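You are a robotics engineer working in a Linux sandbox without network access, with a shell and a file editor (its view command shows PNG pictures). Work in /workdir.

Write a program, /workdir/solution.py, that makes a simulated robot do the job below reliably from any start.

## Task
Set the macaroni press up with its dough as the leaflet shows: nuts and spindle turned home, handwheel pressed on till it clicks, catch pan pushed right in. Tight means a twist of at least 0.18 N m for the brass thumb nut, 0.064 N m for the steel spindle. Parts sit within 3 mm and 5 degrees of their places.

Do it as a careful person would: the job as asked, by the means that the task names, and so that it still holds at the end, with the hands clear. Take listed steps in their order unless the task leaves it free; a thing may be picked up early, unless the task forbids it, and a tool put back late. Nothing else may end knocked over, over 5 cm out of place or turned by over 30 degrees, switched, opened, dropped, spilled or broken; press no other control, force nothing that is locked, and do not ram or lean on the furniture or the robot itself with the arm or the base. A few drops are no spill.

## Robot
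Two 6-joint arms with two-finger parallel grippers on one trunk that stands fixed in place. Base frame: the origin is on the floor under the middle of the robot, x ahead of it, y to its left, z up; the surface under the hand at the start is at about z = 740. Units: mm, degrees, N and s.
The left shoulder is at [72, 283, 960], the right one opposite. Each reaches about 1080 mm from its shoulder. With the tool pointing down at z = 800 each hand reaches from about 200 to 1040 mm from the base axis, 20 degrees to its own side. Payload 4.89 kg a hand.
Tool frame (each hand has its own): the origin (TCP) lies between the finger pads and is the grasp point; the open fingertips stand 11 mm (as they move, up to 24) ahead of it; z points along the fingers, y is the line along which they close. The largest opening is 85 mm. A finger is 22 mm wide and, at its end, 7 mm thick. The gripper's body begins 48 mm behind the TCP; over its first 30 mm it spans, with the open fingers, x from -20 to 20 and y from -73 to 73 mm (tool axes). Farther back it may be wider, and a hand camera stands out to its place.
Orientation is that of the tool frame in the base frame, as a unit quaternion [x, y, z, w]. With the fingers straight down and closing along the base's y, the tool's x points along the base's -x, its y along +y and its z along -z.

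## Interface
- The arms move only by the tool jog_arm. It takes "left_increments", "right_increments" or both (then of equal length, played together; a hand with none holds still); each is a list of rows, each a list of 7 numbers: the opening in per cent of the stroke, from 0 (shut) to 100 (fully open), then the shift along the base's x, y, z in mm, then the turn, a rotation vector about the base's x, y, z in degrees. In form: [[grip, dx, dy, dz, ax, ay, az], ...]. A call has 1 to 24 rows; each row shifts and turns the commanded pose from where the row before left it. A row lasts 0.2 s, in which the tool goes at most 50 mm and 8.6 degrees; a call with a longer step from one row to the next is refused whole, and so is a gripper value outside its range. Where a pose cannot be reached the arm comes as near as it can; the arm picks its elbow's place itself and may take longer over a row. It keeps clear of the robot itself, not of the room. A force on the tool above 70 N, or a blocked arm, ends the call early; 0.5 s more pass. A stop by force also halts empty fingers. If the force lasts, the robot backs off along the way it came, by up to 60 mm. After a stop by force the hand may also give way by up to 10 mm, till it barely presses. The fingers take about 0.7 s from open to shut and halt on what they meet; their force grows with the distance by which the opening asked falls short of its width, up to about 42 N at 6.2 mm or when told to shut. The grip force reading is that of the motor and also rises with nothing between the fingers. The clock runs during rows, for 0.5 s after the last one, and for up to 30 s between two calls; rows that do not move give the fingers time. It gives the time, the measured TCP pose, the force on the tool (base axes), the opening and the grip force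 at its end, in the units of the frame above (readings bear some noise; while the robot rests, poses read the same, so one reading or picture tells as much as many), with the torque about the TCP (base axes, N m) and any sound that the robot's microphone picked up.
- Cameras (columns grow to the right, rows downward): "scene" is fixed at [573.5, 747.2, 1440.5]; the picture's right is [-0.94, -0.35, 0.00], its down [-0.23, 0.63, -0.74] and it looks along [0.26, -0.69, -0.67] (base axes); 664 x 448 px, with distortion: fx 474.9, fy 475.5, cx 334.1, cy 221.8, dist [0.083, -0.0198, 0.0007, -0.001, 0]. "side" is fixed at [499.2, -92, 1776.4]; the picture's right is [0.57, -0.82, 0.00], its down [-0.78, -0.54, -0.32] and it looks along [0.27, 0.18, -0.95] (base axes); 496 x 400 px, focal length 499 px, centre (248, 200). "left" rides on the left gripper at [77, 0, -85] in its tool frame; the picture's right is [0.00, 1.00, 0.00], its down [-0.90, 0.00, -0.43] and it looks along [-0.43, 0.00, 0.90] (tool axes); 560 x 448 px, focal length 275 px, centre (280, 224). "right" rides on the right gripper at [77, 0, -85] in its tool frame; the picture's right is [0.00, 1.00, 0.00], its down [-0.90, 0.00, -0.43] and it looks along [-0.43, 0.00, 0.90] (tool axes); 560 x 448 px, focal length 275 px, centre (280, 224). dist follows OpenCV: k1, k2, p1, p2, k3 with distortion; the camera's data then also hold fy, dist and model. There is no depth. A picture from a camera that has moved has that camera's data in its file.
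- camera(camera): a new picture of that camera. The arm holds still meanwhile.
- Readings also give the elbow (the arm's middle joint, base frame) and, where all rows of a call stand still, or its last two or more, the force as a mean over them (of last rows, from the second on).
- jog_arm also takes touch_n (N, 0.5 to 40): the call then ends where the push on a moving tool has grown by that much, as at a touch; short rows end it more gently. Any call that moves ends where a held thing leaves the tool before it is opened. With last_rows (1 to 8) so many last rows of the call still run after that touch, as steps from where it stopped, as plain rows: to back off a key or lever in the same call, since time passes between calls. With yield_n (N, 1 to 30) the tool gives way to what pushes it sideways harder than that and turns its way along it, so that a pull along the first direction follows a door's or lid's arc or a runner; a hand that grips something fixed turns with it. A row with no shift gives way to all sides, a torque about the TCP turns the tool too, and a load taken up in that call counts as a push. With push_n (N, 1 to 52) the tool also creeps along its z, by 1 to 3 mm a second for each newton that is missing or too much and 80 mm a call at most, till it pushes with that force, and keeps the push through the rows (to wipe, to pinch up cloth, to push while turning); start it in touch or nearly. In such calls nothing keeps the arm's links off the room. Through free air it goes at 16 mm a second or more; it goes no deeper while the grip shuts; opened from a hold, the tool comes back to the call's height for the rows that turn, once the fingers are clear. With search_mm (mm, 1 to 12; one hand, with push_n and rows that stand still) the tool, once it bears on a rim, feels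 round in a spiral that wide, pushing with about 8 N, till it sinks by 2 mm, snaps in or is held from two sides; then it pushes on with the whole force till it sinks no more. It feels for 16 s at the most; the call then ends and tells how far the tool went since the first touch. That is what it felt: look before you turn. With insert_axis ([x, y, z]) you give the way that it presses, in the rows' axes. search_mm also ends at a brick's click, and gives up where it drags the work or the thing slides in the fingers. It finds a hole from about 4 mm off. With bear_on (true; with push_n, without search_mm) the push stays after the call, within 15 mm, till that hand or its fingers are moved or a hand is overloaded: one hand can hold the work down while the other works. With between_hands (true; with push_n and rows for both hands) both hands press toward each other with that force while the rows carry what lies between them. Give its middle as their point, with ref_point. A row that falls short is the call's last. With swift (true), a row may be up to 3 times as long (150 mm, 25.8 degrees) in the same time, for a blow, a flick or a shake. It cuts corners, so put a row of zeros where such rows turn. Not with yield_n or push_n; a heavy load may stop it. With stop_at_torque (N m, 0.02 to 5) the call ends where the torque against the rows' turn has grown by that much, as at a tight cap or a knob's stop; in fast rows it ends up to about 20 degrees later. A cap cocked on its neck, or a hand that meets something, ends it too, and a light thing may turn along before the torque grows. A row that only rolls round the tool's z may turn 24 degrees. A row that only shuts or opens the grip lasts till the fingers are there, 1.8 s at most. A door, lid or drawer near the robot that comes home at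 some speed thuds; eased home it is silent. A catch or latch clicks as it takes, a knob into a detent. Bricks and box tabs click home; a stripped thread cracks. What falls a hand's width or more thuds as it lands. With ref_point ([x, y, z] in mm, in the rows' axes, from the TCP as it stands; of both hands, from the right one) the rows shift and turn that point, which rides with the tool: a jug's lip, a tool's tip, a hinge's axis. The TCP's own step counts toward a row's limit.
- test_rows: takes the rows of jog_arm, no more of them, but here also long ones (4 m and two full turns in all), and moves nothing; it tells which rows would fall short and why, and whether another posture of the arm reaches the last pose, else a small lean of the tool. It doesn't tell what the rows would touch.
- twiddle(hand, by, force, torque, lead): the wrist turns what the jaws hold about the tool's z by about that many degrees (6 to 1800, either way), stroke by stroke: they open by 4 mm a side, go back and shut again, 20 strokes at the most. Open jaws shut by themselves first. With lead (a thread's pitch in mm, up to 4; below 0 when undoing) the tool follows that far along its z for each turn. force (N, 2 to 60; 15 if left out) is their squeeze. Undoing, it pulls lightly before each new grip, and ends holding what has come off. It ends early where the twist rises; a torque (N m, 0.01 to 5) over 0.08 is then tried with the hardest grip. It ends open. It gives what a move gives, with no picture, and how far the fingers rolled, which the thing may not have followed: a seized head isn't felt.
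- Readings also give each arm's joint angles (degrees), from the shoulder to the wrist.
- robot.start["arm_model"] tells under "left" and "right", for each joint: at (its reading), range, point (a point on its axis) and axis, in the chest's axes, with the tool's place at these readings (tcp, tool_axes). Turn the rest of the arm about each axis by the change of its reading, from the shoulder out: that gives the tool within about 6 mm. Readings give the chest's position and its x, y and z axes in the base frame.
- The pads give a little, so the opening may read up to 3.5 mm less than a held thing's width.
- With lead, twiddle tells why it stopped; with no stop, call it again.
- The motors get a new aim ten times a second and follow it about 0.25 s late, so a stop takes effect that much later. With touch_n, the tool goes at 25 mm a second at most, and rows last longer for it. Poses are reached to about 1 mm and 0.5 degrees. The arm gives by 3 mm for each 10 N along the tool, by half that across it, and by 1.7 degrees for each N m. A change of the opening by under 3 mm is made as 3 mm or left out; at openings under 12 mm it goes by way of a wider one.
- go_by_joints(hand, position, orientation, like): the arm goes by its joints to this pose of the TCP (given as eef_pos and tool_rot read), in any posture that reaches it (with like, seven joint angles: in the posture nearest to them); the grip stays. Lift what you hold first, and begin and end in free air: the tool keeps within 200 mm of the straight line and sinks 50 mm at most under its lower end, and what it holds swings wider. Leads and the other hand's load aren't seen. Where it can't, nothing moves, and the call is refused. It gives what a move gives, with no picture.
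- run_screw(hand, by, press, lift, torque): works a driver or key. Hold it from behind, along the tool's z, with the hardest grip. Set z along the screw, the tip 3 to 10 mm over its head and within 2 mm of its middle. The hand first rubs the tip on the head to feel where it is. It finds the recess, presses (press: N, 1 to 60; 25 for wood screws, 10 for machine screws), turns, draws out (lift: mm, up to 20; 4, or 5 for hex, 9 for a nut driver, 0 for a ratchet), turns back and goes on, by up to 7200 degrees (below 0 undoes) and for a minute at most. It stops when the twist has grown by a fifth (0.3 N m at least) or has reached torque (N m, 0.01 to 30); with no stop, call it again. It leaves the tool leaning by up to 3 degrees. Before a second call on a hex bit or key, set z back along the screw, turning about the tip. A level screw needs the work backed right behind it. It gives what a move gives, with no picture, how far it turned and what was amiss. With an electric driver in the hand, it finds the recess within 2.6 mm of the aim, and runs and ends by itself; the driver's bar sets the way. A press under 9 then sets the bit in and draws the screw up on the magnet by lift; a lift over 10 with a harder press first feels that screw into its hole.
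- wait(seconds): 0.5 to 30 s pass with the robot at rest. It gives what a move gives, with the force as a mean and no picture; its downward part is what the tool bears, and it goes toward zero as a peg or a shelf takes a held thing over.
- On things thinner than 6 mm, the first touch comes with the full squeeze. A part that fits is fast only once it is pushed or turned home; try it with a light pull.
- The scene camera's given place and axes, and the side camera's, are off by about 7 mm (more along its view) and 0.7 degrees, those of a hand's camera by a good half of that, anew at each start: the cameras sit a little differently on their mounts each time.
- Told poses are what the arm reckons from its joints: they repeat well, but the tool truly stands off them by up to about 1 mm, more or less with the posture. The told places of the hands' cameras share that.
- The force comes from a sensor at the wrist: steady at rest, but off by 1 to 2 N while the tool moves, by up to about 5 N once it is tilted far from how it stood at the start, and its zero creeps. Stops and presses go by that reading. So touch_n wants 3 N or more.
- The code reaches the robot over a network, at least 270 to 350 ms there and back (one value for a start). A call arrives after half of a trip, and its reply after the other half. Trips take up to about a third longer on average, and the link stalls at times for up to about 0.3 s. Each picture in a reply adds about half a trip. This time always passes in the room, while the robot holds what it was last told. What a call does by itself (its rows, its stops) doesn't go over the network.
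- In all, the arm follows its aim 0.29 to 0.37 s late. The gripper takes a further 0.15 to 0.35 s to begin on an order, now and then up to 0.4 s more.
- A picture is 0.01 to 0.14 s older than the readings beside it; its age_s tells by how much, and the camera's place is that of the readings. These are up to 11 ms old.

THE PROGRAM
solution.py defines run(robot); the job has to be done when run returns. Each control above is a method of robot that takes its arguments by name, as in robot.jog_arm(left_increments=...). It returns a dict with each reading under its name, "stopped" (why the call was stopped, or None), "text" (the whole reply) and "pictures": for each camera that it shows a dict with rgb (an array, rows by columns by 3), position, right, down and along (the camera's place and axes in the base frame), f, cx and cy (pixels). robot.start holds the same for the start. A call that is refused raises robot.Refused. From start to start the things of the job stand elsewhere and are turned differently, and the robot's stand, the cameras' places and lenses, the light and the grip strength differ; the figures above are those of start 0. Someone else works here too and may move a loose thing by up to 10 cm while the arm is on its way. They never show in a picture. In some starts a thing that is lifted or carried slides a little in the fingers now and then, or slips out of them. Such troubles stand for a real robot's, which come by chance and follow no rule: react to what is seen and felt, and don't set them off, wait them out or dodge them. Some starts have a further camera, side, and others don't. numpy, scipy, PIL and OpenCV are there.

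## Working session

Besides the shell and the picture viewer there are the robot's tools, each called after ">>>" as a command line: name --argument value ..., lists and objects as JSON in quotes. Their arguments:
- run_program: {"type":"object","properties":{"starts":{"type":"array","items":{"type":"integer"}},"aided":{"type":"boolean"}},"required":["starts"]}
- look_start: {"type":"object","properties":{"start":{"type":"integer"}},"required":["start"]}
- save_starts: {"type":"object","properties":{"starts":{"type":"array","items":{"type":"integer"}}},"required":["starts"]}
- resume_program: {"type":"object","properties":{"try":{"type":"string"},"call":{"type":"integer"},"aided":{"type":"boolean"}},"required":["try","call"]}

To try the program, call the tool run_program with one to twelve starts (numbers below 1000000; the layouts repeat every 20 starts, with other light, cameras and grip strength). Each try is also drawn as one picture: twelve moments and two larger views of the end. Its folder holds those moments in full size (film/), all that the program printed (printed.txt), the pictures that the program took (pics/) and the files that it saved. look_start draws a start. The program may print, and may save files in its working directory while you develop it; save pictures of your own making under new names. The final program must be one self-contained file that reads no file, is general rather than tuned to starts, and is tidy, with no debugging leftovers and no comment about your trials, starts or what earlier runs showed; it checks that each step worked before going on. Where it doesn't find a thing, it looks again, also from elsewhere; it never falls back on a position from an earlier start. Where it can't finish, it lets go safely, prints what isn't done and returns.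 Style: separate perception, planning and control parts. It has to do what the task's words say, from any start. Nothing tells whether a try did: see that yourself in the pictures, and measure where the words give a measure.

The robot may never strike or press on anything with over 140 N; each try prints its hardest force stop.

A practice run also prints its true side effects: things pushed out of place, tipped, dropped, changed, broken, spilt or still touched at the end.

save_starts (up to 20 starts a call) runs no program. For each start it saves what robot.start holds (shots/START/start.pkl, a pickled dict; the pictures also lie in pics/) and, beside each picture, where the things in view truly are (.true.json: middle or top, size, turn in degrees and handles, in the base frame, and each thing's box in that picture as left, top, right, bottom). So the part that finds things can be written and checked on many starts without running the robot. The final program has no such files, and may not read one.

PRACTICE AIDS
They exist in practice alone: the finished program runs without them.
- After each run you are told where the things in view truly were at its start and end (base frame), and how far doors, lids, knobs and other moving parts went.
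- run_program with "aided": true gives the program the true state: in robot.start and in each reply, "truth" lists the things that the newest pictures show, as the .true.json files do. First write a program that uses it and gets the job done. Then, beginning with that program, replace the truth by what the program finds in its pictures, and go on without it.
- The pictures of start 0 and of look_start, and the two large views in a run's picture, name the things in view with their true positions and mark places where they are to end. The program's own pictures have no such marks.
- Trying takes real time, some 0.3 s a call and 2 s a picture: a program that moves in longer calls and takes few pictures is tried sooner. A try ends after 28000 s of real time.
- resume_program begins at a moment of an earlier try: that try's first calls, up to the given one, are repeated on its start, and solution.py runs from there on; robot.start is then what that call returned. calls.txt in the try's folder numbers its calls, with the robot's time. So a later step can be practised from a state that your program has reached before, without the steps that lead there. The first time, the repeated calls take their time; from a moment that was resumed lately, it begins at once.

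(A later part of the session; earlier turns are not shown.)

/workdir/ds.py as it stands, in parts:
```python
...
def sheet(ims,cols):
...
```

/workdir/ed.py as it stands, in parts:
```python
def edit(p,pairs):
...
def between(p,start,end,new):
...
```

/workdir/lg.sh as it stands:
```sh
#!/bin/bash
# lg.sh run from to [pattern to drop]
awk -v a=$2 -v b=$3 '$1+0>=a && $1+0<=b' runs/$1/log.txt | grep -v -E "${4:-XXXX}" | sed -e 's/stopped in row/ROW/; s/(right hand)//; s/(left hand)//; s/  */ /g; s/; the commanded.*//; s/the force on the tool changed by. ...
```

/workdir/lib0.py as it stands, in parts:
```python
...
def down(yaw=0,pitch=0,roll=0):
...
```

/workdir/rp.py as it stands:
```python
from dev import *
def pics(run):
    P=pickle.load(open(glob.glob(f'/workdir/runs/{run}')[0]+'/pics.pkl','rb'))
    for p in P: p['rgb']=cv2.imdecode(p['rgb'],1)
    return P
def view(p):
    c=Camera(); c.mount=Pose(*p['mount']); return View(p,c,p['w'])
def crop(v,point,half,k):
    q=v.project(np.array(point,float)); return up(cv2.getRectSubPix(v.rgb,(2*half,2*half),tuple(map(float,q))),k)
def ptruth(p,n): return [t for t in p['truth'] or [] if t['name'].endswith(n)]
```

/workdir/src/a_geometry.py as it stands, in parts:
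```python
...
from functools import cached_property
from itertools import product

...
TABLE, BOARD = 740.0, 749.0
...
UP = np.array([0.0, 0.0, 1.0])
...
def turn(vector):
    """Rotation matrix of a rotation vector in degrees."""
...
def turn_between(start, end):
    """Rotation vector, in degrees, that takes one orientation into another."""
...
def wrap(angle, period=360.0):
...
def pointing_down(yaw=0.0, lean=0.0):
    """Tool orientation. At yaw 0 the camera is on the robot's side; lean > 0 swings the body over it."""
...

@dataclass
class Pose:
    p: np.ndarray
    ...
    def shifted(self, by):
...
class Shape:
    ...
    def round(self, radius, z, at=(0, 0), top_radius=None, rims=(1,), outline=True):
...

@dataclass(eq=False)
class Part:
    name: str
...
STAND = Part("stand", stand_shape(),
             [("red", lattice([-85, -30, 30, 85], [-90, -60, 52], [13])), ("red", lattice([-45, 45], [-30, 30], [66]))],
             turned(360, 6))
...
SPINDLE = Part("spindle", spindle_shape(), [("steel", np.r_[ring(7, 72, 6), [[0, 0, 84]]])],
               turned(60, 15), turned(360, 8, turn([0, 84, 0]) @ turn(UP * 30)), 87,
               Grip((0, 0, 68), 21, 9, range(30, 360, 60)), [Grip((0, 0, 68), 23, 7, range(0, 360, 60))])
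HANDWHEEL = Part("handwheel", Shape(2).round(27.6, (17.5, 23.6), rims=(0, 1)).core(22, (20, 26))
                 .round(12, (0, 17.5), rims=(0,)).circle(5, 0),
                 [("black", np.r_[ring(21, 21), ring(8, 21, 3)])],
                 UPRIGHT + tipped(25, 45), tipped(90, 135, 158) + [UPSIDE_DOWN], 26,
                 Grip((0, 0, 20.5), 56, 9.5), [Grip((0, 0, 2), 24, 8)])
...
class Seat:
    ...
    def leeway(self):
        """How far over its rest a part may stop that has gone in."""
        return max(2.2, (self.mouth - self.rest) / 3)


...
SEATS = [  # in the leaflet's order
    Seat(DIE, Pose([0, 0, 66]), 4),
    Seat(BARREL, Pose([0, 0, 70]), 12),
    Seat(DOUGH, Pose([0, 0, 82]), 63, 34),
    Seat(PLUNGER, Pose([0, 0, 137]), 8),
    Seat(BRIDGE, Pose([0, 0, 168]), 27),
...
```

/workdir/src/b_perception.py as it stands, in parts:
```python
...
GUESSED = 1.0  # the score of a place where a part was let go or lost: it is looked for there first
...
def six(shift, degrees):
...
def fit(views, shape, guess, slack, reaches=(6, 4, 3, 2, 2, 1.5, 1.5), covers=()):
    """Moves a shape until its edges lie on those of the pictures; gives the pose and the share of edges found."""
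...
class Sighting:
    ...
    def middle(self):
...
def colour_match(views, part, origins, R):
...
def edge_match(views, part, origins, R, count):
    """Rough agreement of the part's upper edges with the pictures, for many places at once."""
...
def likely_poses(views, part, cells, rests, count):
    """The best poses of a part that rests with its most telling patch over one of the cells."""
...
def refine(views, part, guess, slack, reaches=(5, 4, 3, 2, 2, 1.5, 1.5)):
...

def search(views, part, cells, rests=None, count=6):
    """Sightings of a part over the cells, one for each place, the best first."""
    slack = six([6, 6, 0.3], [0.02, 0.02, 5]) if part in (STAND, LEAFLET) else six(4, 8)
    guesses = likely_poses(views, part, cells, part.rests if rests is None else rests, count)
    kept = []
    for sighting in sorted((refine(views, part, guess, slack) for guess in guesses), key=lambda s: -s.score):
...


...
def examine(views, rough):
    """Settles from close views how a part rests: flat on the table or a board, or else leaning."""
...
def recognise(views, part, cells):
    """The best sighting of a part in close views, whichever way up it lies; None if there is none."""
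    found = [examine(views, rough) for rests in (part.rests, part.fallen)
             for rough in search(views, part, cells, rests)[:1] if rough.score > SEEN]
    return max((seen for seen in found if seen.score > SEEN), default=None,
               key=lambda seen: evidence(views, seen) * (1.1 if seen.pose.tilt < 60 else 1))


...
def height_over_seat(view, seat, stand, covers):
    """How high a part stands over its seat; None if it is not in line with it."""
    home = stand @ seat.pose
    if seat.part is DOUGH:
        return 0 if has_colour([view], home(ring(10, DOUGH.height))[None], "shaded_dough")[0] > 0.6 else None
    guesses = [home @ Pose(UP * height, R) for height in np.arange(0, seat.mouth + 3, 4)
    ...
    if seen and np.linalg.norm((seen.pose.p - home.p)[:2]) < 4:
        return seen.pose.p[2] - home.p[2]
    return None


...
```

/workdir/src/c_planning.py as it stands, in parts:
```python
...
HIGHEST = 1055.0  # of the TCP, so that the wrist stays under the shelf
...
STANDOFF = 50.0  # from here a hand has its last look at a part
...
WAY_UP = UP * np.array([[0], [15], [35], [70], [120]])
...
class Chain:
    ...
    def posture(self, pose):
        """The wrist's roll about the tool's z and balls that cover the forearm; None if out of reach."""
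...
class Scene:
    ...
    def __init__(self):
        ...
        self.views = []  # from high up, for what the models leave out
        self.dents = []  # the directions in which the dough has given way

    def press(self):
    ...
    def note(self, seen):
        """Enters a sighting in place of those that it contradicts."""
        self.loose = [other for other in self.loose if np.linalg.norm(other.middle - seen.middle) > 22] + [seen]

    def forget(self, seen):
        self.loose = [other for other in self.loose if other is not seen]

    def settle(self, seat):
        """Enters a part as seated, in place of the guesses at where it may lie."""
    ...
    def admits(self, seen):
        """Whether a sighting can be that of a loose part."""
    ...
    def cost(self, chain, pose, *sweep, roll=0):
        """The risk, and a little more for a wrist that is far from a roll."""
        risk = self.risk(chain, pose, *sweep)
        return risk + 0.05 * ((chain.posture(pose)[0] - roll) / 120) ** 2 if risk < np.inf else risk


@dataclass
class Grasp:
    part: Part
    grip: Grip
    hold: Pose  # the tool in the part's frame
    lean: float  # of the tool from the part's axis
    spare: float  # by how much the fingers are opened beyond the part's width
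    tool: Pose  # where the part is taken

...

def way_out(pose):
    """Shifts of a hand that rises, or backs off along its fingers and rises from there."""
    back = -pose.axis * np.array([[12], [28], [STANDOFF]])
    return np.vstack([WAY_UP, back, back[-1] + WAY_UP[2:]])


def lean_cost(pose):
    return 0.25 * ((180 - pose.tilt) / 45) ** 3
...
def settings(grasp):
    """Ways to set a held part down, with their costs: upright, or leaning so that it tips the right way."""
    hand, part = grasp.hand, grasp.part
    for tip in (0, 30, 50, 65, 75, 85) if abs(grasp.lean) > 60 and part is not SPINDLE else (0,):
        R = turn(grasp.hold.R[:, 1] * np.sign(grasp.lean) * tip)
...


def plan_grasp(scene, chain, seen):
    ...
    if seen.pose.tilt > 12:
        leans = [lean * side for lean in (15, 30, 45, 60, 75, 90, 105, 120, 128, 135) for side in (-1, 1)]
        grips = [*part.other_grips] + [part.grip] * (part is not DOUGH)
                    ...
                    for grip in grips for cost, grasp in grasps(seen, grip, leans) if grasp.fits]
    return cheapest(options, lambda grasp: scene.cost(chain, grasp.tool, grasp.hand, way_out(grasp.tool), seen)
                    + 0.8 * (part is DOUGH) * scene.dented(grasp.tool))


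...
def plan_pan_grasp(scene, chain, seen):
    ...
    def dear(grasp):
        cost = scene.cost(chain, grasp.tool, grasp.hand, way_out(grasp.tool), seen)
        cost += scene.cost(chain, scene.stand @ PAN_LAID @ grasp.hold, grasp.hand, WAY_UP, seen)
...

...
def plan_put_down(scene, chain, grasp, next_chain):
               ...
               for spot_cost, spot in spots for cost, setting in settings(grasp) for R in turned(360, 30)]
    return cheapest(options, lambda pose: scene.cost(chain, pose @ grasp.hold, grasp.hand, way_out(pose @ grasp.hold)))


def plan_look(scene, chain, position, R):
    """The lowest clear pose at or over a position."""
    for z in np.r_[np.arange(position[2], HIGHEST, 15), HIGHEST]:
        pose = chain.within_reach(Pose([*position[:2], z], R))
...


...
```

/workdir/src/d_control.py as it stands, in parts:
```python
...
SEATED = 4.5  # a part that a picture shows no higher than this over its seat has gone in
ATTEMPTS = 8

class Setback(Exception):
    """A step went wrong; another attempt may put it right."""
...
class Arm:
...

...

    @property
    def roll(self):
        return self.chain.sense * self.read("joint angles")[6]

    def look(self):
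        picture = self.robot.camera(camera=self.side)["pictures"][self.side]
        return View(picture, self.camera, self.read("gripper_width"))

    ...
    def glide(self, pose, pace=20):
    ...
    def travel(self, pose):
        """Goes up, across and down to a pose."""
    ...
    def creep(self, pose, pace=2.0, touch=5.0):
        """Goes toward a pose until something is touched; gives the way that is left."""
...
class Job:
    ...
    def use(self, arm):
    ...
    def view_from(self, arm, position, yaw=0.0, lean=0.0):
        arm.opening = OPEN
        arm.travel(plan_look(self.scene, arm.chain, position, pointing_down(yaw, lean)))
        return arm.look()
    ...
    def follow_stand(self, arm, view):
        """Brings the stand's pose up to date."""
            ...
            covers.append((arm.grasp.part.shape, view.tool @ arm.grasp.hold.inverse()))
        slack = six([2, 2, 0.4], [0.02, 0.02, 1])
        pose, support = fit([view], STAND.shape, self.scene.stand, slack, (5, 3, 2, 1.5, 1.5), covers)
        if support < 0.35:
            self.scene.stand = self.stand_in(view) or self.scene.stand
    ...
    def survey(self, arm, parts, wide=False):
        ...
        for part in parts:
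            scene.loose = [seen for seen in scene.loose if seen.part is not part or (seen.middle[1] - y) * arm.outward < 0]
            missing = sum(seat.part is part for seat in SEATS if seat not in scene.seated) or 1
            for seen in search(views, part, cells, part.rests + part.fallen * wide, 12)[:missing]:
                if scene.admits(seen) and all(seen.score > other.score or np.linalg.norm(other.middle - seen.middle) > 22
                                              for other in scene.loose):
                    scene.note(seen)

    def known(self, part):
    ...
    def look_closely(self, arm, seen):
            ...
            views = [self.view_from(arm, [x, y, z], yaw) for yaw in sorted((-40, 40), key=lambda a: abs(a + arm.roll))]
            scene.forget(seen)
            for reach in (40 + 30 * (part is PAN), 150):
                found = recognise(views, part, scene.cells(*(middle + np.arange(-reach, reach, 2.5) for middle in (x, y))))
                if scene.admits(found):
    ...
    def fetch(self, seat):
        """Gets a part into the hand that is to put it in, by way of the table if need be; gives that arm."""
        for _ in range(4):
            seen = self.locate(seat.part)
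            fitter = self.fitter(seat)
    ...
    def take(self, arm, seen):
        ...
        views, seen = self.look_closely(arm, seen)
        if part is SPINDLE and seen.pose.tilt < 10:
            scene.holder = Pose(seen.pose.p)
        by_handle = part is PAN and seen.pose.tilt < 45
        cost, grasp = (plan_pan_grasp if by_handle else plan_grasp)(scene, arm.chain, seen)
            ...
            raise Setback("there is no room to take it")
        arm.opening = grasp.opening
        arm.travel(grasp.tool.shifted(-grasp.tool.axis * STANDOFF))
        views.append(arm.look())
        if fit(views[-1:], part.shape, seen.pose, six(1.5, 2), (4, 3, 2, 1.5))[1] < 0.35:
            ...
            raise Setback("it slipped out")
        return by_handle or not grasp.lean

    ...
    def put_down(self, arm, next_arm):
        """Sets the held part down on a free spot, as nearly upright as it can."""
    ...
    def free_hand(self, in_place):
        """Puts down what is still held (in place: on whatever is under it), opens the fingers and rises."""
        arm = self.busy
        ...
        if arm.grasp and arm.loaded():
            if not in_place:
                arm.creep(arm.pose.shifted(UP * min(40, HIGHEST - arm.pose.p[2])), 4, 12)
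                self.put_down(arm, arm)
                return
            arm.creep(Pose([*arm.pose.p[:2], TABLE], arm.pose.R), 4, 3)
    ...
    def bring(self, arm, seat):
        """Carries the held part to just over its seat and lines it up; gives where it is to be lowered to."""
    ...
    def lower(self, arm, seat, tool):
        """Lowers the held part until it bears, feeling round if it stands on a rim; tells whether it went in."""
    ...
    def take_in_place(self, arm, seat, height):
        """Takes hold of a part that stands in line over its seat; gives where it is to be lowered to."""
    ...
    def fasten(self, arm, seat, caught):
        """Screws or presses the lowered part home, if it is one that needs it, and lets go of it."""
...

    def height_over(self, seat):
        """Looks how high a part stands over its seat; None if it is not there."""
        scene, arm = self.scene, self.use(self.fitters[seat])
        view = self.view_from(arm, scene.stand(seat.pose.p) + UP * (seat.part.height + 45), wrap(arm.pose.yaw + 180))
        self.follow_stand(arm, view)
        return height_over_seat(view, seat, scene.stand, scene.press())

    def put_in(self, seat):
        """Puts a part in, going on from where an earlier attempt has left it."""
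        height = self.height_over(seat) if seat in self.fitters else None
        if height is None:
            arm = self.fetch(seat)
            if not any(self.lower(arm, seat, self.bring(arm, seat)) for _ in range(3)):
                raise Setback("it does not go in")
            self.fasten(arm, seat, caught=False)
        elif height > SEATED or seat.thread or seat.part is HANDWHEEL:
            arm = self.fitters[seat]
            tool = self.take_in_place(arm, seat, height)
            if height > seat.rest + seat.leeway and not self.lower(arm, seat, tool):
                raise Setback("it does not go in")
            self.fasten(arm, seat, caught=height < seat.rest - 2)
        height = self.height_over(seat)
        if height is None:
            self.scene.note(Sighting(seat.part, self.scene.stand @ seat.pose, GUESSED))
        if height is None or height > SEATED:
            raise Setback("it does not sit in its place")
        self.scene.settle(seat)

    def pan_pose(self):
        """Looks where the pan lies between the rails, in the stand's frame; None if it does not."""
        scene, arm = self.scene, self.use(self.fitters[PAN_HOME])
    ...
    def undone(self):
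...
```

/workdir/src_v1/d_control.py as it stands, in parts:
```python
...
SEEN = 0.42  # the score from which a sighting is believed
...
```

```bash
cd /workdir && for d in runs/026_* ; do echo $d; grep -E "jog.*left the tool|slipped" $d/log.txt | sed -e 's/  */ /g; s/stopped in.*//' | cut -c1-110; done; W=170 ./lg.sh 026_start101 440 560 'look #|jog . n[12] p|  stand' | grep -E "examine|==|grasp|held" | head -20
```

```text
runs/026_start101
 176.2 jog l n1 p[493.1 260. 803.1] roll-4 w44.4/44 ff2.2 F[ 0.6 0.6 -0.1] Mz-0.01 
 427.1 jog r n31 p[ 599.3 -397.9 909.7] roll3 w0.0/0 ff28.2 F[0.1 0.3 0.4] Mz0.0 
 512.9 jog r n29 p[ 508.8 -242.6 891.9] roll5 w0.0/0 ff29.3 F[ 0.5 -0.1 0.9] Mz0.0 
 977.6 jog r n6 p[ 556. -408.7 793.4] roll30 w0.0/0 ff27.0 F[1. 0.4 1.7] Mz0.0 
1107.0 == nut: it slipped out
1116.5 jog r n34 p[ 508.3 -278.1 1000.1] roll-36 w0.0/0 ff30.7 F[1.5 0.9 1. ] Mz0.0 
runs/026_start103
 823.7 jog l n32 p[775.5 169.6 996.6] roll-154 w0.0/0 ff35.7 F[ 0.9 0.7 -0.3] Mz-0.01 
runs/026_start104
 98.9 jog l n20 p[618.4 195.7 993.2] roll44 w30.1/0 ff0.8 F[-0.3 -0.5 -0.1] Mz0.0 
 224.5 jog l n1 p[653.9 421.3 773.3] roll-40 w44.8/44 ff2.4 F[-0.1 -0.9 -1.1] Mz0.07 
 269.1 jog l n1 p[586.2 436.6 794.5] roll2 w44.5/44 ff2.5 F[ 0. -0.4 0.3] Mz0.02 
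 322.6 jog l n6 p[692.8 214.6 817.7] roll9 w0.0/0 ff27.3 F[-0.2 0.3 0.4] Mz0.01 
runs/026_start107
 242.4 jog l n21 p[594.7 244.3 990.6] roll-4 w0.0/0 ff25.1 F[ 0.5 0.3 -0.1] Mz0.0 
runs/026_start108
runs/026_start110
 143.0 jog l n6 p[730.2 83.7 846.2] roll-1 w36.5/0 ff2.3 F[ 0.1 -0.1 1.1] Mz0.0 
 172.7 jog l n6 p[732. 83.1 846.1] roll-1 w23.7/0 ff1.7 F[-0.2 0.3 -0.1] Mz-0.01 
runs/026_start113
 180.4 jog l n1 p[531.2 323. 802.7] roll5 w44.8/44 ff1.5 F[ 0. -0.1 0.2] Mz-0.01 
runs/026_start117
 140.4 jog l n17 p[776.2 156.8 937.5] roll4 w45.6/0 ff1.7 F[-0.2 0.8 0.7] Mz-0.01 
 172.7 jog l n6 p[775.7 155.4 841.9] roll5 w0.0/0 ff1.6 F[-0.1 0.9 0.3] Mz0.02 
 261.9 jog l n1 p[603.4 235.9 802.1] roll-5 w44.3/44 ff1.5 F[0. 0.1 0.1] Mz0.02 
runs/026_start118
runs/026_start119
 192.5 jog r n1 p[612.7 216.1 804. ] roll-5 w44.5/44 ff2.3 F[ 0.1 -0.7 0.5] Mz0.0 
 458.1 examine nut 0.68 ev83 [ 551.7 -164.1 748.4] y79 t54.3 [ 551. -157.7 753.1] [(552, -159, 752, -113, 52), (651, -307, 764, -140, 134)]
 458.1 examine nut 0.51 ev49 [ 549.3 -153.6 761.4] y3 t159.9 [ 550.8 -155.9 753.9] [(552, -159, 752, -113, 52), (651, -307, 764, -140, 134)]
 458.1 grasp 0.92 grip (0, 0, 11) lean 45 spare 20 [ 547.8 -152.2 774.2] y-91 t167.9
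 479.7 held nut 0.74 [-1.66 -0.07 1.93 0.02 -4.14 -0.02] at [ 512. -242.3 787.4] t4 [(510, -244, 787, 169, 4), (651, -307, 764, -140, 134)]
 497.6 examine nut 0.67 ev71 [ 509. -242.6 749. ] y-0 t0.0 [ 509. -242.6 757. ] [(509, -243, 757, 169, 0), (651, -307, 764, -141, 134)]
 497.6 examine nut 0.45 ev31 [ 507.4 -241.2 770.9] y140 t169.3 [ 508.5 -242.3 763. ] [(509, -243, 757, 169, 0), (651, -307, 764, -141, 134)]
 497.6 grasp 0.09 grip (0, 0, 11) lean 0 spare 20 [ 509. -242.6 776.8] y180 t180.0
 512.9 jog r n29 p[ 508.8 -242.6 891.9] roll5 w0.0/0 ff29.3 F[ 0.5 -0.1 0.9] Mz0.0 ROW 4 : the held thing left the tool
 512.9 == nut: ROW 4 : the held thing left the tool
 531.7 examine nut 0.70 ev77 [ 510.5 -247.6 749. ] y0 t0.0 [ 510.5 -247.6 757. ] [(511, -249, 757, 152, 0), (651, -307, 764, -141, 134)]
 531.7 examine nut 0.50 ev45 [ 512.2 -247.5 771.1] y-159 t170.0 [ 510.8 -247.6 763.2] [(511, -249, 757, 152, 0), (651, -307, 764, -141, 134)]
 531.7 grasp 0.08 grip (0, 0, 11) lean 0 spare 20 [ 510.5 -247.6 776.8] y-180 t180.0
 553.6 held nut 0.69 [0. 0. 0. 0. 0. 0.] at [657.1 -9.3 954. ] t0 [(658, -11, 954, -75, 0), (651, -307, 764, -141, 134)]
 555.5 held nut 0.68 [0. 0. 0. 0. 0. 0.] at [657.1 -9.3 951.9] t0 [(658, -11, 952, -74, 0), (651, -307, 764, -141, 134)]
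```

```bash
cd /workdir && cat > t50.py <<'E'
from rp import *
P=pics('026_start101')
ims=[]
for k in (75,76,78,79,84,85,88,89,110,111):
    p=P[k]; v=view(p); t=[t for t in ptruth(p,'nut') if t['centre'][2]<900][0]
    ims.append(crop(v,t['centre'],45,4))
    print(k,t['centre'],t['tilt'])
save('a',sheet(ims,4))
E
python t50.py
```

```text
75 [651.0, -307.0, 764.0] 134
76 [651.0, -307.0, 764.0] 134
78 [651.0, -306.0, 764.0] 135
79 [651.0, -306.0, 764.0] 135
84 [632.0, -295.0, 757.0] 180
85 [632.0, -295.0, 757.0] 180
88 [576.0, -387.0, 753.0] 90
89 [576.0, -387.0, 753.0] 90
110 [554.0, -391.0, 753.0] 90
111 [554.0, -391.0, 753.0] 90
```

View /workdir/v/a.png

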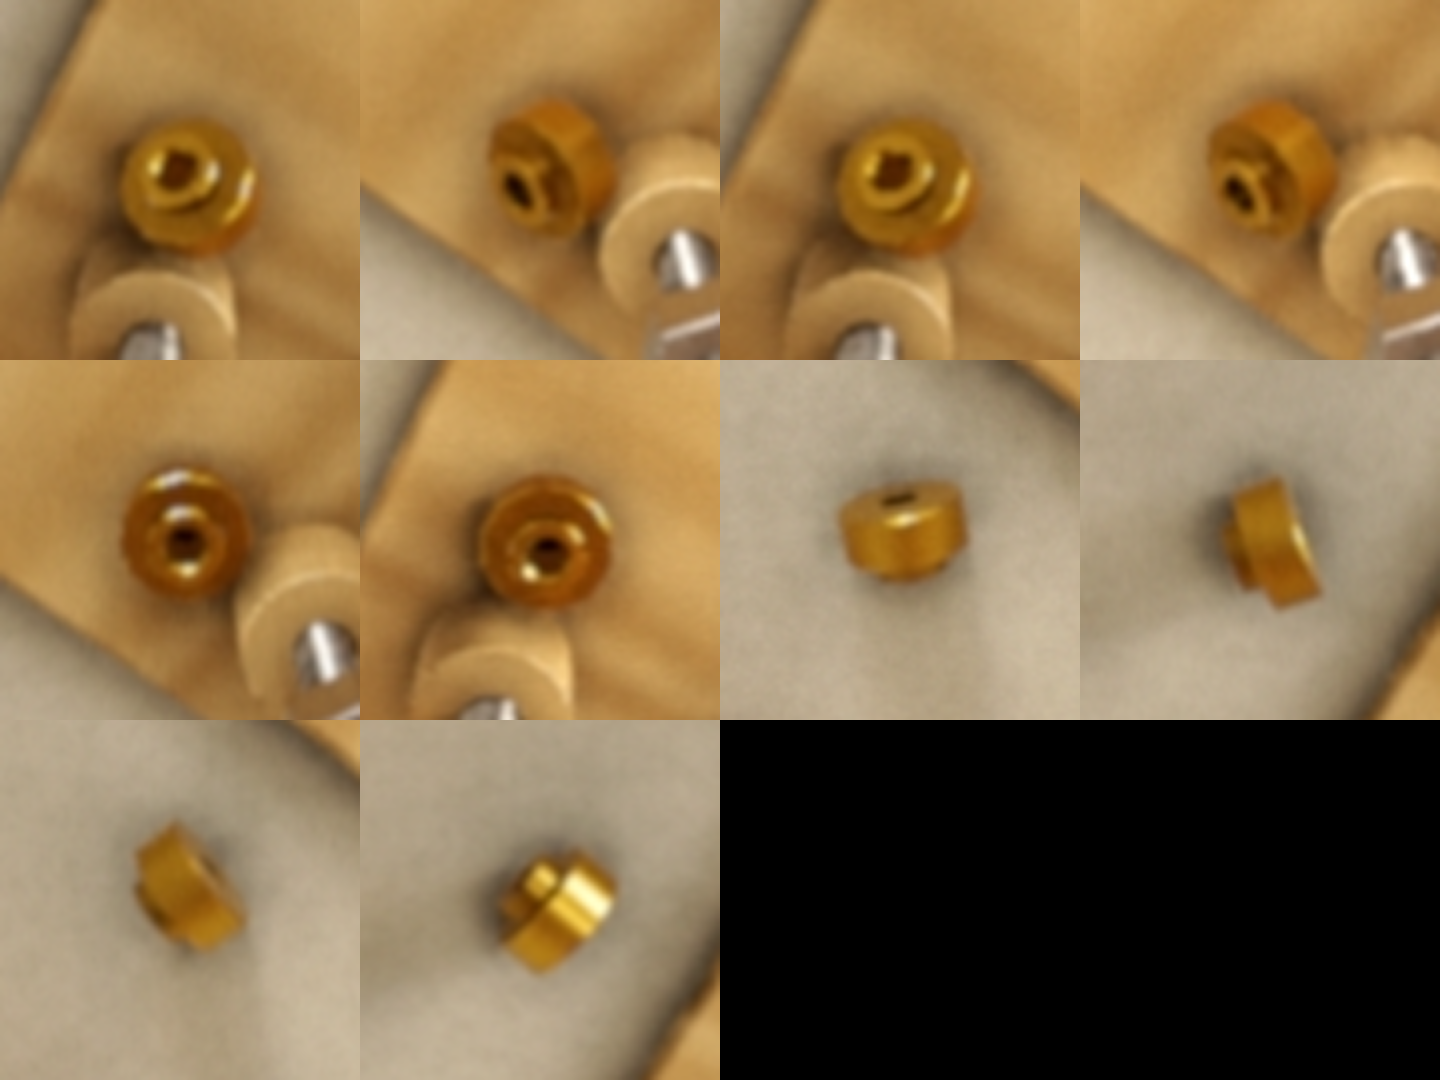

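```bash
cd /workdir && W=190 ./lg.sh 026_start101 700 737 'search|examine'; cat > t50.py <<'E'
from rp import *
P=pics('026_start101')
ims=[]
for k in (5,76,77,78,79,80,81,84,85,86,87,88):
    p=P[k]; v=view(p)
    print(k,[(t['name'],t['centre'],t['yaw'],t['tilt']) for t in p['truth'] if any(s in t['name'] for s in ('fitt','spindle','holder'))])
    if k in (77,80,86): ims.append(v.rgb)
save('a',sheet(ims,3))
E
python t50.py
```

```text
 703.4 jog r n24 p[ 646.3 -327.1 829.2] roll-78 w48.4/48 ff0.1 F[ 3. -0.4 -0.3] Mz0.17 
 703.4 look #77 r [0. 0.6 0.1]
 707.1 jog r n13 {'touch_n': 5.0} p[ 649.7 -313.7 792. ] roll-76 w48.4/48 ff0.1 F[ 2.9 -1. 0.3] Mz0.15 ROW 12 : TOUCH
 707.1 == nut: the fingers met something
 708.4 jog r n2 p[ 649.6 -313.8 792.1] roll-76 w48.4/48 ff0.0 F[ 3. -1.1 0.1] Mz0.16 
 709.9 jog r n1 p[ 649.6 -313.8 792.1] roll-76 w60.3/60 ff0.0 F[ 3. -0.9 0.4] Mz0.16 
 712.3 jog r n8 {'touch_n': 12} p[ 648. -323.8 820.5] roll-78 w60.3/60 ff0.1 F[ 2.4 -0.8 -0.3] Mz0.13 
 713.6 jog r n2 p[ 648.1 -323.7 820.5] roll-78 w60.3/60 ff0.0 F[ 2.3 -1.1 0. ] Mz0.13 
 717.3 jog r n14 p[ 652.4 -301.7 892.4] roll-42 w85.3/85 ff0.1 F[ 0.8 -1.3 1. ] Mz0.0 
 717.3 look #78 r [0. 0.3 0. ]
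 721.3 jog r n13 p[ 651.5 -301.7 892.6] roll38 w85.3/85 ff0.0 F[0.8 0. 1.1] Mz-0.01 
 721.3 look #79 r [-0.1 -0.1 -0.3]
 721.3 grasp 1.60 grip (0, 0, 11) lean 105 spare 20 [ 656.2 -294.9 776.9] y-115 t146.4
 730.3 jog r n24 p[ 672.2 -272.1 820. ] roll-49 w51.9/48 ff2.2 F[ 1.4 -1.5 8.5] Mz0.13 
 730.3 look #80 r [-0.5 0.6 -0.3]
 730.3 == nut: it was moved
 732.0 jog r n2 p[ 672. -271.9 819.9] roll-49 w51.9/48 ff1.9 F[ 1.1 -1.5 8.3] Mz0.1 
 734.4 jog r n1 p[ 672.3 -271.6 820.3] roll-49 w64.8/64 ff0.0 F[-1.4 0.3 2.6] Mz0.1 
 736.9 jog r n8 {'touch_n': 12} p[ 678.5 -257. 843.5] roll-48 w64.4/64 ff0.0 F[-1.5 -0.3 3.1] Mz0.06 
5 [('steel spindle', [679.0, -293.0, 792.0], -78.0, 0), ('fittings board', [589.0, -256.0, 759.0], -78.0, 0)]
76 [('steel spindle', [679.0, -293.0, 792.0], -78.0, 0), ('fittings board', [589.0, -256.0, 759.0], -78.0, 0)]
77 [('steel spindle', [679.0, -293.0, 792.0], -78.0, 0), ('fittings board', [589.0, -256.0, 759.0], -78.0, 0)]
78 [('steel spindle', [679.0, -292.0, 792.0], -78.0, 0), ('fittings board', [590.0, -255.0, 759.0], -78.0, 0)]
79 [('steel spindle', [679.0, -292.0, 792.0], -78.0, 0), ('fittings board', [590.0, -255.0, 759.0], -78.0, 0)]
80 [('steel spindle', [662.0, -283.0, 793.0], -73.0, 4), ('fittings board', [574.0, -247.0, 759.0], -78.0, 0)]
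81 [('steel spindle', [663.0, -285.0, 792.0], -72.0, 0), ('fittings board', [574.0, -247.0, 759.0], -78.0, 0)]
84 [('steel spindle', [663.0, -285.0, 792.0], -72.0, 0), ('fittings board', [574.0, -247.0, 759.0], -78.0, 0)]
85 [('steel spindle', [663.0, -285.0, 792.0], -72.0, 0), ('fittings board', [574.0, -247.0, 759.0], -78.0, 0)]
86 [('steel spindle', [663.0, -285.0, 792.0], -72.0, 0), ('fittings board', [574.0, -247.0, 759.0], -78.0, 0)]
87 [('steel spindle', [663.0, -285.0, 792.0], -72.0, 0), ('fittings board', [574.0, -247.0, 759.0], -78.0, 0)]
88 [('steel spindle', [663.0, -285.0, 792.0], -72.0, 0), ('fittings board', [574.0, -247.0, 759.0], -78.0, 0)]
```

View /workdir/v/a.png

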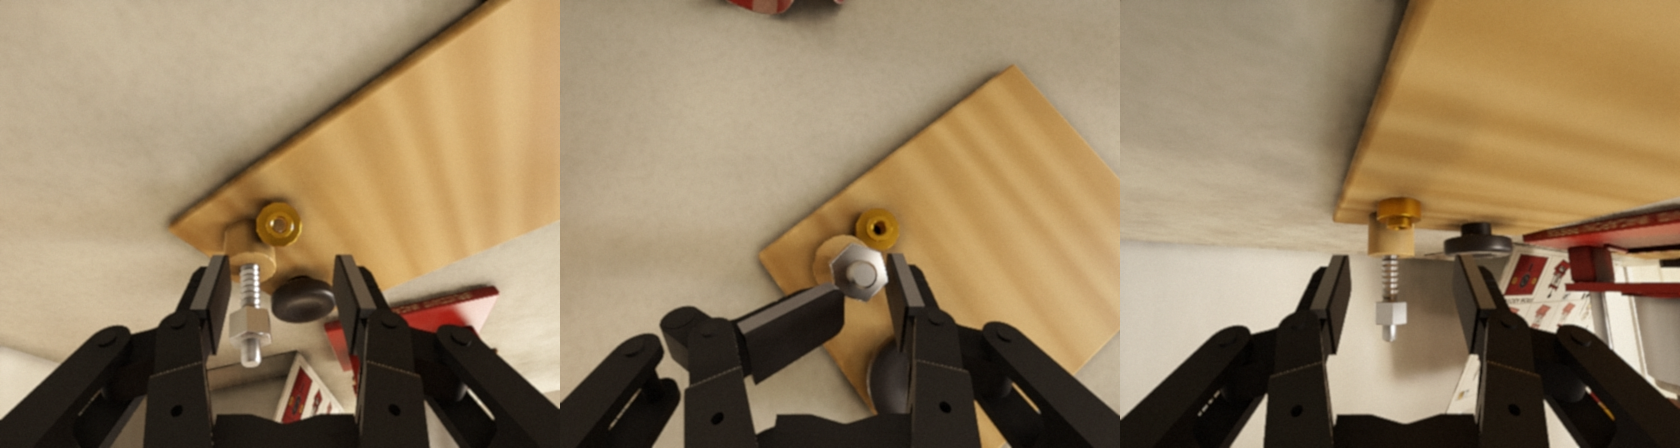

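```bash
cd /workdir && for d in runs/026_*; do echo -n "${d: -3} "; grep -m1 "search spindle" $d/log.txt | sed 's/  */ /g' | cut -c1-150; done; grep "search spindle" runs/026_start101/log.txt | sed 's/  */ /g'| cut -c1-170
```

```text
101  31.7 search spindle [4, 5, 6] ['0.52 [ 681.5 -291.7 748.8] y44 t2.5', '0.34 [ 536. -556.2 740.6] y15 t2.3', '0.31 [ 481.9 -502. 748.4] y3 t1.2']
103  33.4 search spindle [4, 5, 6] ['0.72 [ 773.7 -316.7 749.4] y32 t3.4', '0.40 [ 636.4 -559.1 745.4] y7 t3.6', '0.36 [641.9 -22.8 804.8] y26 t2.8']
104  32.4 search spindle [4, 5, 6] ['0.60 [ 774.7 -267.4 749. ] y32 t3.9', '0.39 [669. -3.8 796.1] y9 t1.8', '0.35 [684.5 14.7 759.4] y1 t5.7']
107  33.9 search spindle [4, 5, 6] ['0.66 [ 719.3 -317. 749.9] y37 t4.0', '0.43 [552.5 -58.7 808.9] y9 t2.8', '0.40 [ 645. -560.9 740.3] y-14 t2.9']
108  31.8 search spindle [4, 5, 6] ['0.76 [ 722.6 -263.1 749.1] y29 t1.7', '0.40 [ 590.5 -511.1 739.1] y15 t1.2', '0.39 [697. -34.8 807.6] y1 t2.4']
110  35.0 search spindle [4, 5, 6] ['0.57 [ 720.2 -363.6 748.2] y30 t0.9', '0.39 [ 566.1 -113.9 804.5] y3 t1.0', '0.32 [ 572.6 -639.8 750.4] y30 t3.3']
113  31.9 search spindle [4, 5, 6] ['0.56 [ 726.1 -264.3 749.7] y30 t3.8', '0.34 [ 574.7 -541.2 749.6] y28 t4.7', '0.32 [ 571.6 -451.4 742.8] y4 t2.2']
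117  32.3 search spindle [4, 5, 6] ['0.68 [ 757. -321.3 748.5] y25 t1.4', '0.37 [ 635.4 -555.4 748.5] y16 t0.7', '0.32 [ 670.5 -486.4 741.3] y45 t3.5']
118  34.0 search spindle [4, 5, 6] ['0.76 [ 824. -250.9 750. ] y-23 t3.0', '0.42 [832.8 37.9 807.5] y-1 t0.9', '0.41 [694.3 32.5 807. ] y37 t2.6']
119  33.0 search spindle [4, 5, 6] ['0.70 [ 820.9 -366.4 748.6] y29 t0.5', '0.37 [ 615.9 -287.8 740.8] y36 t5.4', '0.36 [ 806.2 -150. 813.6] y1 t8.5']
 31.7 search spindle [4, 5, 6] ['0.52 [ 681.5 -291.7 748.8] y44 t2.5', '0.34 [ 536. -556.2 740.6] y15 t2.3', '0.31 [ 481.9 -502. 748.4] y3 t1.2']
 442.2 search spindle [57, 58, 59] ['0.35 [ 537.5 -553.9 740.2] y14 t3.6', '0.33 [669.4 -15.4 803.9] y-2 t4.8', '0.33 [ 473.3 -513.5 739.9] y17 t3.6']
 748.6 search spindle [81, 82, 83] ['0.54 [ 665.1 -282.7 748.9] y47 t2.1', '0.37 [ 536.9 -557.2 740.5] y16 t1.4', '0.36 [670.1 -15. 806.9] y-0 t2.4']
 994.0 search spindle [106, 107, 108] ['0.54 [ 665.4 -282.8 749. ] y47 t2.3', '0.37 [ 536.6 -557.1 740.9] y16 t1.4', '0.32 [668.6 -13.9 806.7] y-2 t2.6']
1131.8 search spindle [125, 126, 127] ['0.53 [ 665.2 -282.6 748.8] y50 t2.1', '0.37 [ 602.7 -558.4 742. ] y-18 t7.9', '0.36 [ 536.9 -556.1 740.3] y15 t2.3']
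1228.6 search spindle [142, 143, 144] ['0.37 [ 602.3 -556.9 740.1] y-18 t6.7', '0.35 [ 536.5 -556. 740.6] y17 t2.1', '0.33 [ 448.8 -288.4 751.3] y13 t0.4']
```

```bash
cd /workdir && cat > t50.py <<'E'
from rp import *
ims=[]
for r in sorted(glob.glob('runs/026*')):
    P=pics(r[5:])
    vs=[view(P[k]) for k in (4,5,6)]; t=ptruth(P[5],'spindle')[0]
    c=np.array(t['centre'])+UP*25
    po=Pose([*t['centre'][:2],749],turn(UP*(t['yaw']+30)))
    best=max((refine(vs,SPINDLE,Pose(po.p,R),six(4,8)) for R in SPINDLE.rests),key=lambda s:s.score)
    print(r[-3:],f'{best.score:.2f}',[f'{colour_match([v],SPINDLE,best.pose.p[None],best.pose.R)[0]:.2f}' for v in vs], '%.2f'%edge_match(vs,SPINDLE,best.pose.p[None],best.pose.R,11)[0],'%.2f'%edge_match(vs,SPINDLE,best.pose.p[None],best.pose.R,40)[0])
    ims+=[crop(v,c,32,3) for v in vs]
save('a',sheet(ims,9))
E
python t50.py
```

```text
101 0.51 ['0.65', '1.00', '0.86'] 0.23 0.19
103 0.72 ['0.71', '1.00', '0.93'] 0.39 0.30
104 0.60 ['0.75', '1.00', '0.81'] 0.35 0.20
107 0.66 ['0.88', '1.00', '0.92'] 0.25 0.22
108 0.75 ['0.97', '0.85', '0.96'] 0.24 0.26
110 0.57 ['1.00', '0.98', '0.88'] 0.21 0.24
113 0.56 ['0.67', '1.00', '0.88'] 0.38 0.20
117 0.71 ['0.98', '0.96', '0.86'] 0.23 0.25
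118 0.74 ['0.96', '0.97', '0.98'] 0.27 0.26
119 0.70 ['0.99', '0.99', '1.00'] 0.22 0.29
```

View /workdir/v/a.png

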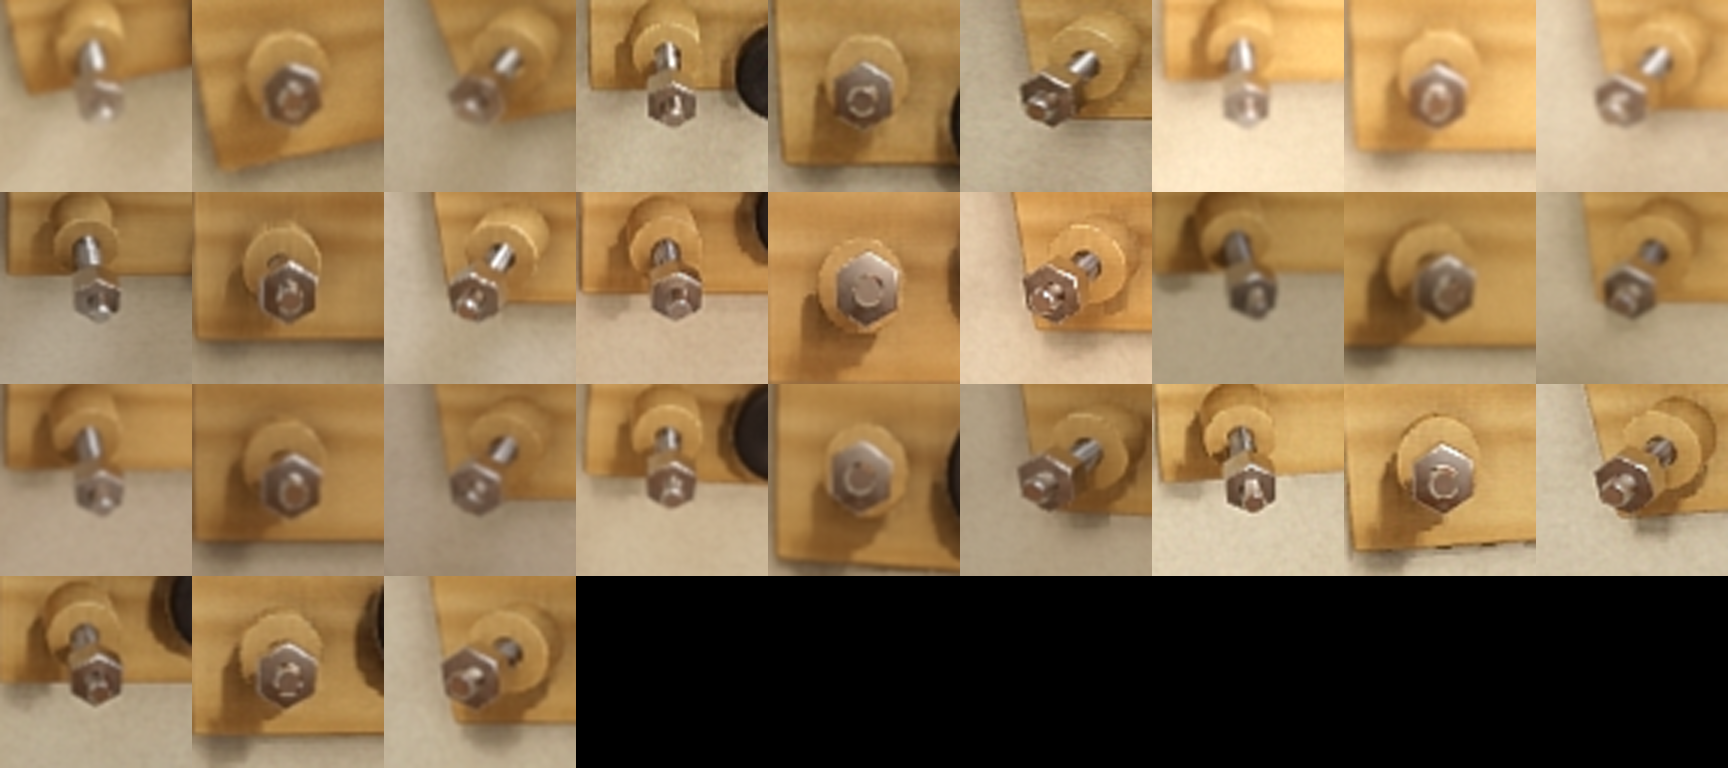

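```bash
cd /workdir && rm -rf src_v3 && cp -r src src_v3 && cat ed.py && cat > e1.py <<'E'
from ed import *
edit(A,[("return max(2.2, (self.mouth - self.rest) / 3)","return max(2.5, 1.5 + (self.mouth - self.rest) / 3)")])
edit(B,[
('''def search(views, part, cells, rests=None, count=6):
    """Sightings of a part over the cells, one for each place, the best first."""''','''def search(views, part, cells, rests=None, count=6, earlier=()):
    """Sightings of a part over the cells or where it was seen earlier, one for each place, the best first."""'''),
("    guesses = likely_poses(views, part, cells, part.rests if rests is None else rests, count)\n",
 "    guesses = likely_poses(views, part, cells, rests or part.rests, count) + [seen.pose for seen in earlier]\n"),
('''    found = [examine(views, rough) for rests in (part.rests, part.fallen)
             for rough in search(views, part, cells, rests)[:1] if rough.score > SEEN]
''','''    found = [examine(views, rough) for _, rests in groupby([*part.rests, *part.fallen], lambda R: round(R[2, 2], 2))
             for rough in search(views, part, cells, list(rests), 4)[:1] if rough.score > 0.8 * SEEN]
'''),
])
edit(A,[("from itertools import product","from itertools import groupby, product")])
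edit(C,[
('''        self.dents = []  # the directions in which the dough has given way
''','''        self.misses = []  # the tool poses in which taking a part has just failed
        self.dents = []  # the directions in which the dough has given way
'''),
('''        self.loose = [other for other in self.loose if np.linalg.norm(other.middle - seen.middle) > 22] + [seen]
''','''        self.loose = [other for other in self.loose if np.linalg.norm(other.middle - seen.middle) > 22] + [seen]
        if seen.part is SPINDLE and seen.score < GUESSED and seen.pose.tilt < 10 and abs(seen.pose.p[2] - BOARD) < 6:
            self.holder = Pose(seen.pose.p)
'''),
('''        return risk + 0.05 * ((chain.posture(pose)[0] - roll) / 120) ** 2 if risk < np.inf else risk
''','''        return risk + 0.05 * ((chain.posture(pose)[0] - roll) / 120) ** 2 if risk < np.inf else risk

    def visit_cost(self, chain, tool, hand, but=None):
        """The cost of taking or leaving a part: the hand comes and goes along its fingers or straight up."""
        back = -tool.axis * np.array([[12], [28], [STANDOFF]])
        if not all(chain.posture(tool.shifted(by)) for by in (back[-1], UP * STANDOFF)):
            return np.inf
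        missed = sum(np.exp(-(np.linalg.norm(turn_between(tool.R, miss.R)) / 35) ** 2) for miss in self.misses
                     if np.linalg.norm(tool.p - miss.p) < 30)
        return self.cost(chain, tool, hand, np.vstack([WAY_UP, back, back[-1] + WAY_UP[2:]]), but) + 0.6 * missed
'''),
('''def way_out(pose):
    """Shifts of a hand that rises, or backs off along its fingers and rises from there."""
    back = -pose.axis * np.array([[12], [28], [STANDOFF]])
    return np.vstack([WAY_UP, back, back[-1] + WAY_UP[2:]])


''',''),
('''    """Ways to set a held part down, with their costs: upright, or leaning so that it tips the right way."""''',
 '''    """Ways to set a held part down, with their costs: upright, so that it tips toward that, or still upside down."""'''),
("for tip in (0, 30, 50, 65, 75, 85) if","for tip in (0, 30, 50, 65, 75, 85, 180) if"),
("120, 128, 135) for side","120, 128, 135, 150, 165, 180) for side"),
("scene.cost(chain, grasp.tool, grasp.hand, way_out(grasp.tool), seen)\n                    + 0.8","scene.visit_cost(chain, grasp.tool, grasp.hand, seen)\n                    + 0.8"),
("cost = scene.cost(chain, grasp.tool, grasp.hand, way_out(grasp.tool), seen)","cost = scene.visit_cost(chain, grasp.tool, grasp.hand, seen)"),
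("scene.cost(chain, pose @ grasp.hold, grasp.hand, way_out(pose @ grasp.hold))","scene.visit_cost(chain, pose @ grasp.hold, grasp.hand)"),
('''def plan_look(scene, chain, position, R):
    """The lowest clear pose at or over a position."""
''','''def plan_look(scene, chain, position, yaw, lean):
    """The lowest clear pose at or over a position, as near to a yaw as the wrist can roll."""
    bearing = np.degrees(np.arctan2(*(position - chain.points[0])[1::-1]))
    R = pointing_down(bearing + np.clip(wrap(yaw - bearing), -155, 155), lean)
'''),
])
edit(D,[
("ATTEMPTS = 8","ATTEMPTS = 14"),
("position, pointing_down(yaw, lean)))","position, yaw, lean))"),
('''        slack = six([2, 2, 0.4], [0.02, 0.02, 1])
        pose, support = fit([view], STAND.shape, self.scene.stand, slack, (5, 3, 2, 1.5, 1.5), covers)
''','''        guess = Pose([*self.scene.stand.p[:2], TABLE], turn(UP * self.scene.stand.yaw))
        pose, support = fit([view], STAND.shape, guess, six([2, 2, 0.5], [0.02, 0.02, 1]), (5, 3, 2, 1.5, 1.5), covers)
'''),
('''            scene.loose = [seen for seen in scene.loose if seen.part is not part or (seen.middle[1] - y) * arm.outward < 0]
            missing = sum(seat.part is part for seat in SEATS if seat not in scene.seated) or 1
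            for seen in search(views, part, cells, part.rests + part.fallen * wide, 12)[:missing]:
                if scene.admits(seen) and all(seen.score > other.score or np.linalg.norm(other.middle - seen.middle) > 22
                                              for other in scene.loose):
                    scene.note(seen)
''','''            earlier = [seen for seen in scene.loose if seen.part is part and (seen.middle[1] - y) * arm.outward > 0]
            missing = sum(seat.part is part for seat in self.undone())
            found = search(views, part, cells, [*part.rests, *part.fallen * wide], 30, earlier)
            found = list(filter(scene.admits, found))[:missing]
            if len(found) == missing:
                scene.forget(*earlier)
            for seen in found:
                if all(other.part is part or seen.score > other.score or np.linalg.norm(other.middle - seen.middle) > 22
                       for other in scene.loose):
                    scene.note(seen)
'''),
("        for _ in range(4):\n            seen = self.locate","        for _ in range(7):\n            seen = self.locate"),
('''        if part is SPINDLE and seen.pose.tilt < 10:
            scene.holder = Pose(seen.pose.p)
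''',''),
('''        arm.opening = grasp.opening
        arm.travel(grasp.tool.shifted(-grasp.tool.axis * STANDOFF))
''','''        scene.misses.append(grasp.tool)
        arm.opening = grasp.opening
        arm.travel(grasp.tool.shifted(-grasp.tool.axis * STANDOFF))
'''),
('''        scene.forget(seen)
        arm.glide(arm.pose.shifted(UP * (45''','''        scene.forget(seen)
        scene.misses.clear()
        arm.glide(arm.pose.shifted(UP * (45'''),
("return by_handle or not grasp.lean","return by_handle or (not grasp.lean and seen.pose.tilt < 8)"),
('''            if not in_place:
                arm.creep(arm.pose.shifted(UP * min(40, HIGHEST - arm.pose.p[2])), 4, 12)
                self.put_down(arm, arm)
''','''            if not in_place and arm.creep(arm.pose.shifted(UP * min(40, HIGHEST - arm.pose.p[2])), 4, 12) < 10:
                self.put_down(arm, arm)
'''),
('''"""Puts down what is still held (in place: on whatever is under it), opens the fingers and rises."""''','''"""Puts down what is still held (in place, or if it is stuck: on what is under it), opens and rises."""'''),
('''        """Looks how high a part stands over its seat; None if it is not there."""
        scene, arm = self.scene, self.use(self.fitters[seat])
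        view = self.view_from(arm, scene.stand(seat.pose.p) + UP * (seat.part.height + 45), wrap(arm.pose.yaw + 180))
        self.follow_stand(arm, view)
        return height_over_seat(view, seat, scene.stand, scene.press())
''','''        """Looks, from up to three sides, how high a part stands over its seat; None if it is not there."""
        scene, arm = self.scene, self.use(self.fitters[seat])
        heights = []
        for yaw in (wrap(arm.pose.yaw + 180), -35, 35):
            view = self.view_from(arm, scene.stand(seat.pose.p) + UP * (seat.part.height + 45), yaw)
            self.follow_stand(arm, view)
            heights += filter(np.isfinite, [height_over_seat(view, seat, scene.stand, scene.press())])
            if heights and heights[-1] <= SEATED:
                break
        return min(heights, default=None)
'''),
])
edit(C,[('''    def forget(self, seen):
        self.loose = [other for other in self.loose if other is not seen]''','''    def forget(self, *sightings):
        self.loose = [seen for seen in self.loose if seen not in sightings]''')])
edit(B,[("@dataclass\nclass Sighting","@dataclass(eq=False)\nclass Sighting")])
E
python e1.py; grep -n "def put_in" -A22 src/d_control.py | head -5
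```

```text
def edit(p,pairs):
    s=open(p).read()
    for a,b in pairs:
        assert s.count(a)==1,(p,s.count(a),a[:70])
        s=s.replace(a,b)
    open(p,'w').write(s)
def between(p,start,end,new):
    s=open(p).read(); a=s.index(start); b=s.index(end,a) if end else len(s)
    open(p,'w').write(s[:a]+new+s[b:])
A,B,C,D='src/a_geometry.py','src/b_perception.py','src/c_planning.py','src/d_control.py'
501:    def put_in(self, seat):
502-        """Puts a part in, going on from where an earlier attempt has left it."""
503-        height = self.height_over(seat) if seat in self.fitters else None
504-        if height is None:
505-            arm = self.fetch(seat)
```

```bash
cd /workdir && cat > e1.py <<'E'
from ed import *
between(D,"    def height_over(self, seat):","    def pan_pose(self):",'''    def height_over(self, seat):
        """Looks, from up to three sides, how high a part stands over its seat; infinite if it is not there."""
        scene, arm, height = self.scene, self.use(self.fitters[seat]), np.inf
        for yaw in (wrap(arm.pose.yaw + 180), -35, 35):
            if height > SEATED:
                view = self.view_from(arm, scene.stand(seat.pose.p) + UP * (seat.part.height + 45), yaw)
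                self.follow_stand(arm, view)
                height = min(height, height_over_seat(view, seat, scene.stand, scene.press()))
        return height

    def put_in(self, seat):
        """Puts a part in, going on from where an earlier attempt has left it."""
        height = self.height_over(seat) if seat in self.fitters else np.inf
        if height == np.inf:
            arm = self.fetch(seat)
            if not any(self.lower(arm, seat, self.bring(arm, seat)) for _ in range(3)):
                raise Setback("it does not go in")
            self.fasten(arm, seat, caught=False)
        elif height > SEATED or seat.fast:
            arm = self.fitters[seat]
            tool = self.take_in_place(arm, seat, height)
            if height > seat.rest + seat.leeway and not self.lower(arm, seat, tool):
                raise Setback("it does not go in")
            self.fasten(arm, seat, caught=height < seat.rest - 2)
        if not seat.fast and self.height_over(seat) > SEATED:
            self.scene.note(Sighting(seat.part, self.scene.stand @ seat.pose, GUESSED))
            raise Setback("it does not sit in its place")
        self.scene.settle(seat)

''')
edit(A,[('''    @property
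    def hover(self):''','''    @property
    def fast(self):
        """Whether the part is screwed or clicked on, so that it is felt or heard to be home."""
        return self.thread is not None or self.part is HANDWHEEL

    @property
    def hover(self):''')])
edit(B,[('"""How high a part stands over its seat; None if it is not in line with it."""','"""How high a part stands over its seat; infinite if it is not in line with it."""'),
('[0] > 0.6 else None','[0] > 0.6 else np.inf'),
('''        return seen.pose.p[2] - home.p[2]
    return None''','''        return seen.pose.p[2] - home.p[2]
    return np.inf''')])
E
python e1.py; for d in runs/026_*; do echo -n "${d: -3}: "; grep -E "screw height|== (nut|spindle): done" $d/log.txt | grep -B1 "==" | grep screw | awk '{printf "%s/%s ", $4,$6}'; echo; done
```

```text
101: 0.7/0.32 
103: 0.1/0.27 0.3/0.27 
104: 0.8/0.35 0.8/0.33 
107: -0.8/0.36 -0.4/0.38 -0.5/0.11 
108: 0.3/0.32 0.1/0.33 -1.5/0.11 
110: 
113: -0.7/0.35 0.2/0.29 0.4/0.13 
117: 0.3/0.36 1.6/0.35 0.3/0.11 
118: 0.1/0.31 0.5/0.28 0.5/0.11 
119: 0.4/0.30 0.1/0.35 0.0/0.11 
```

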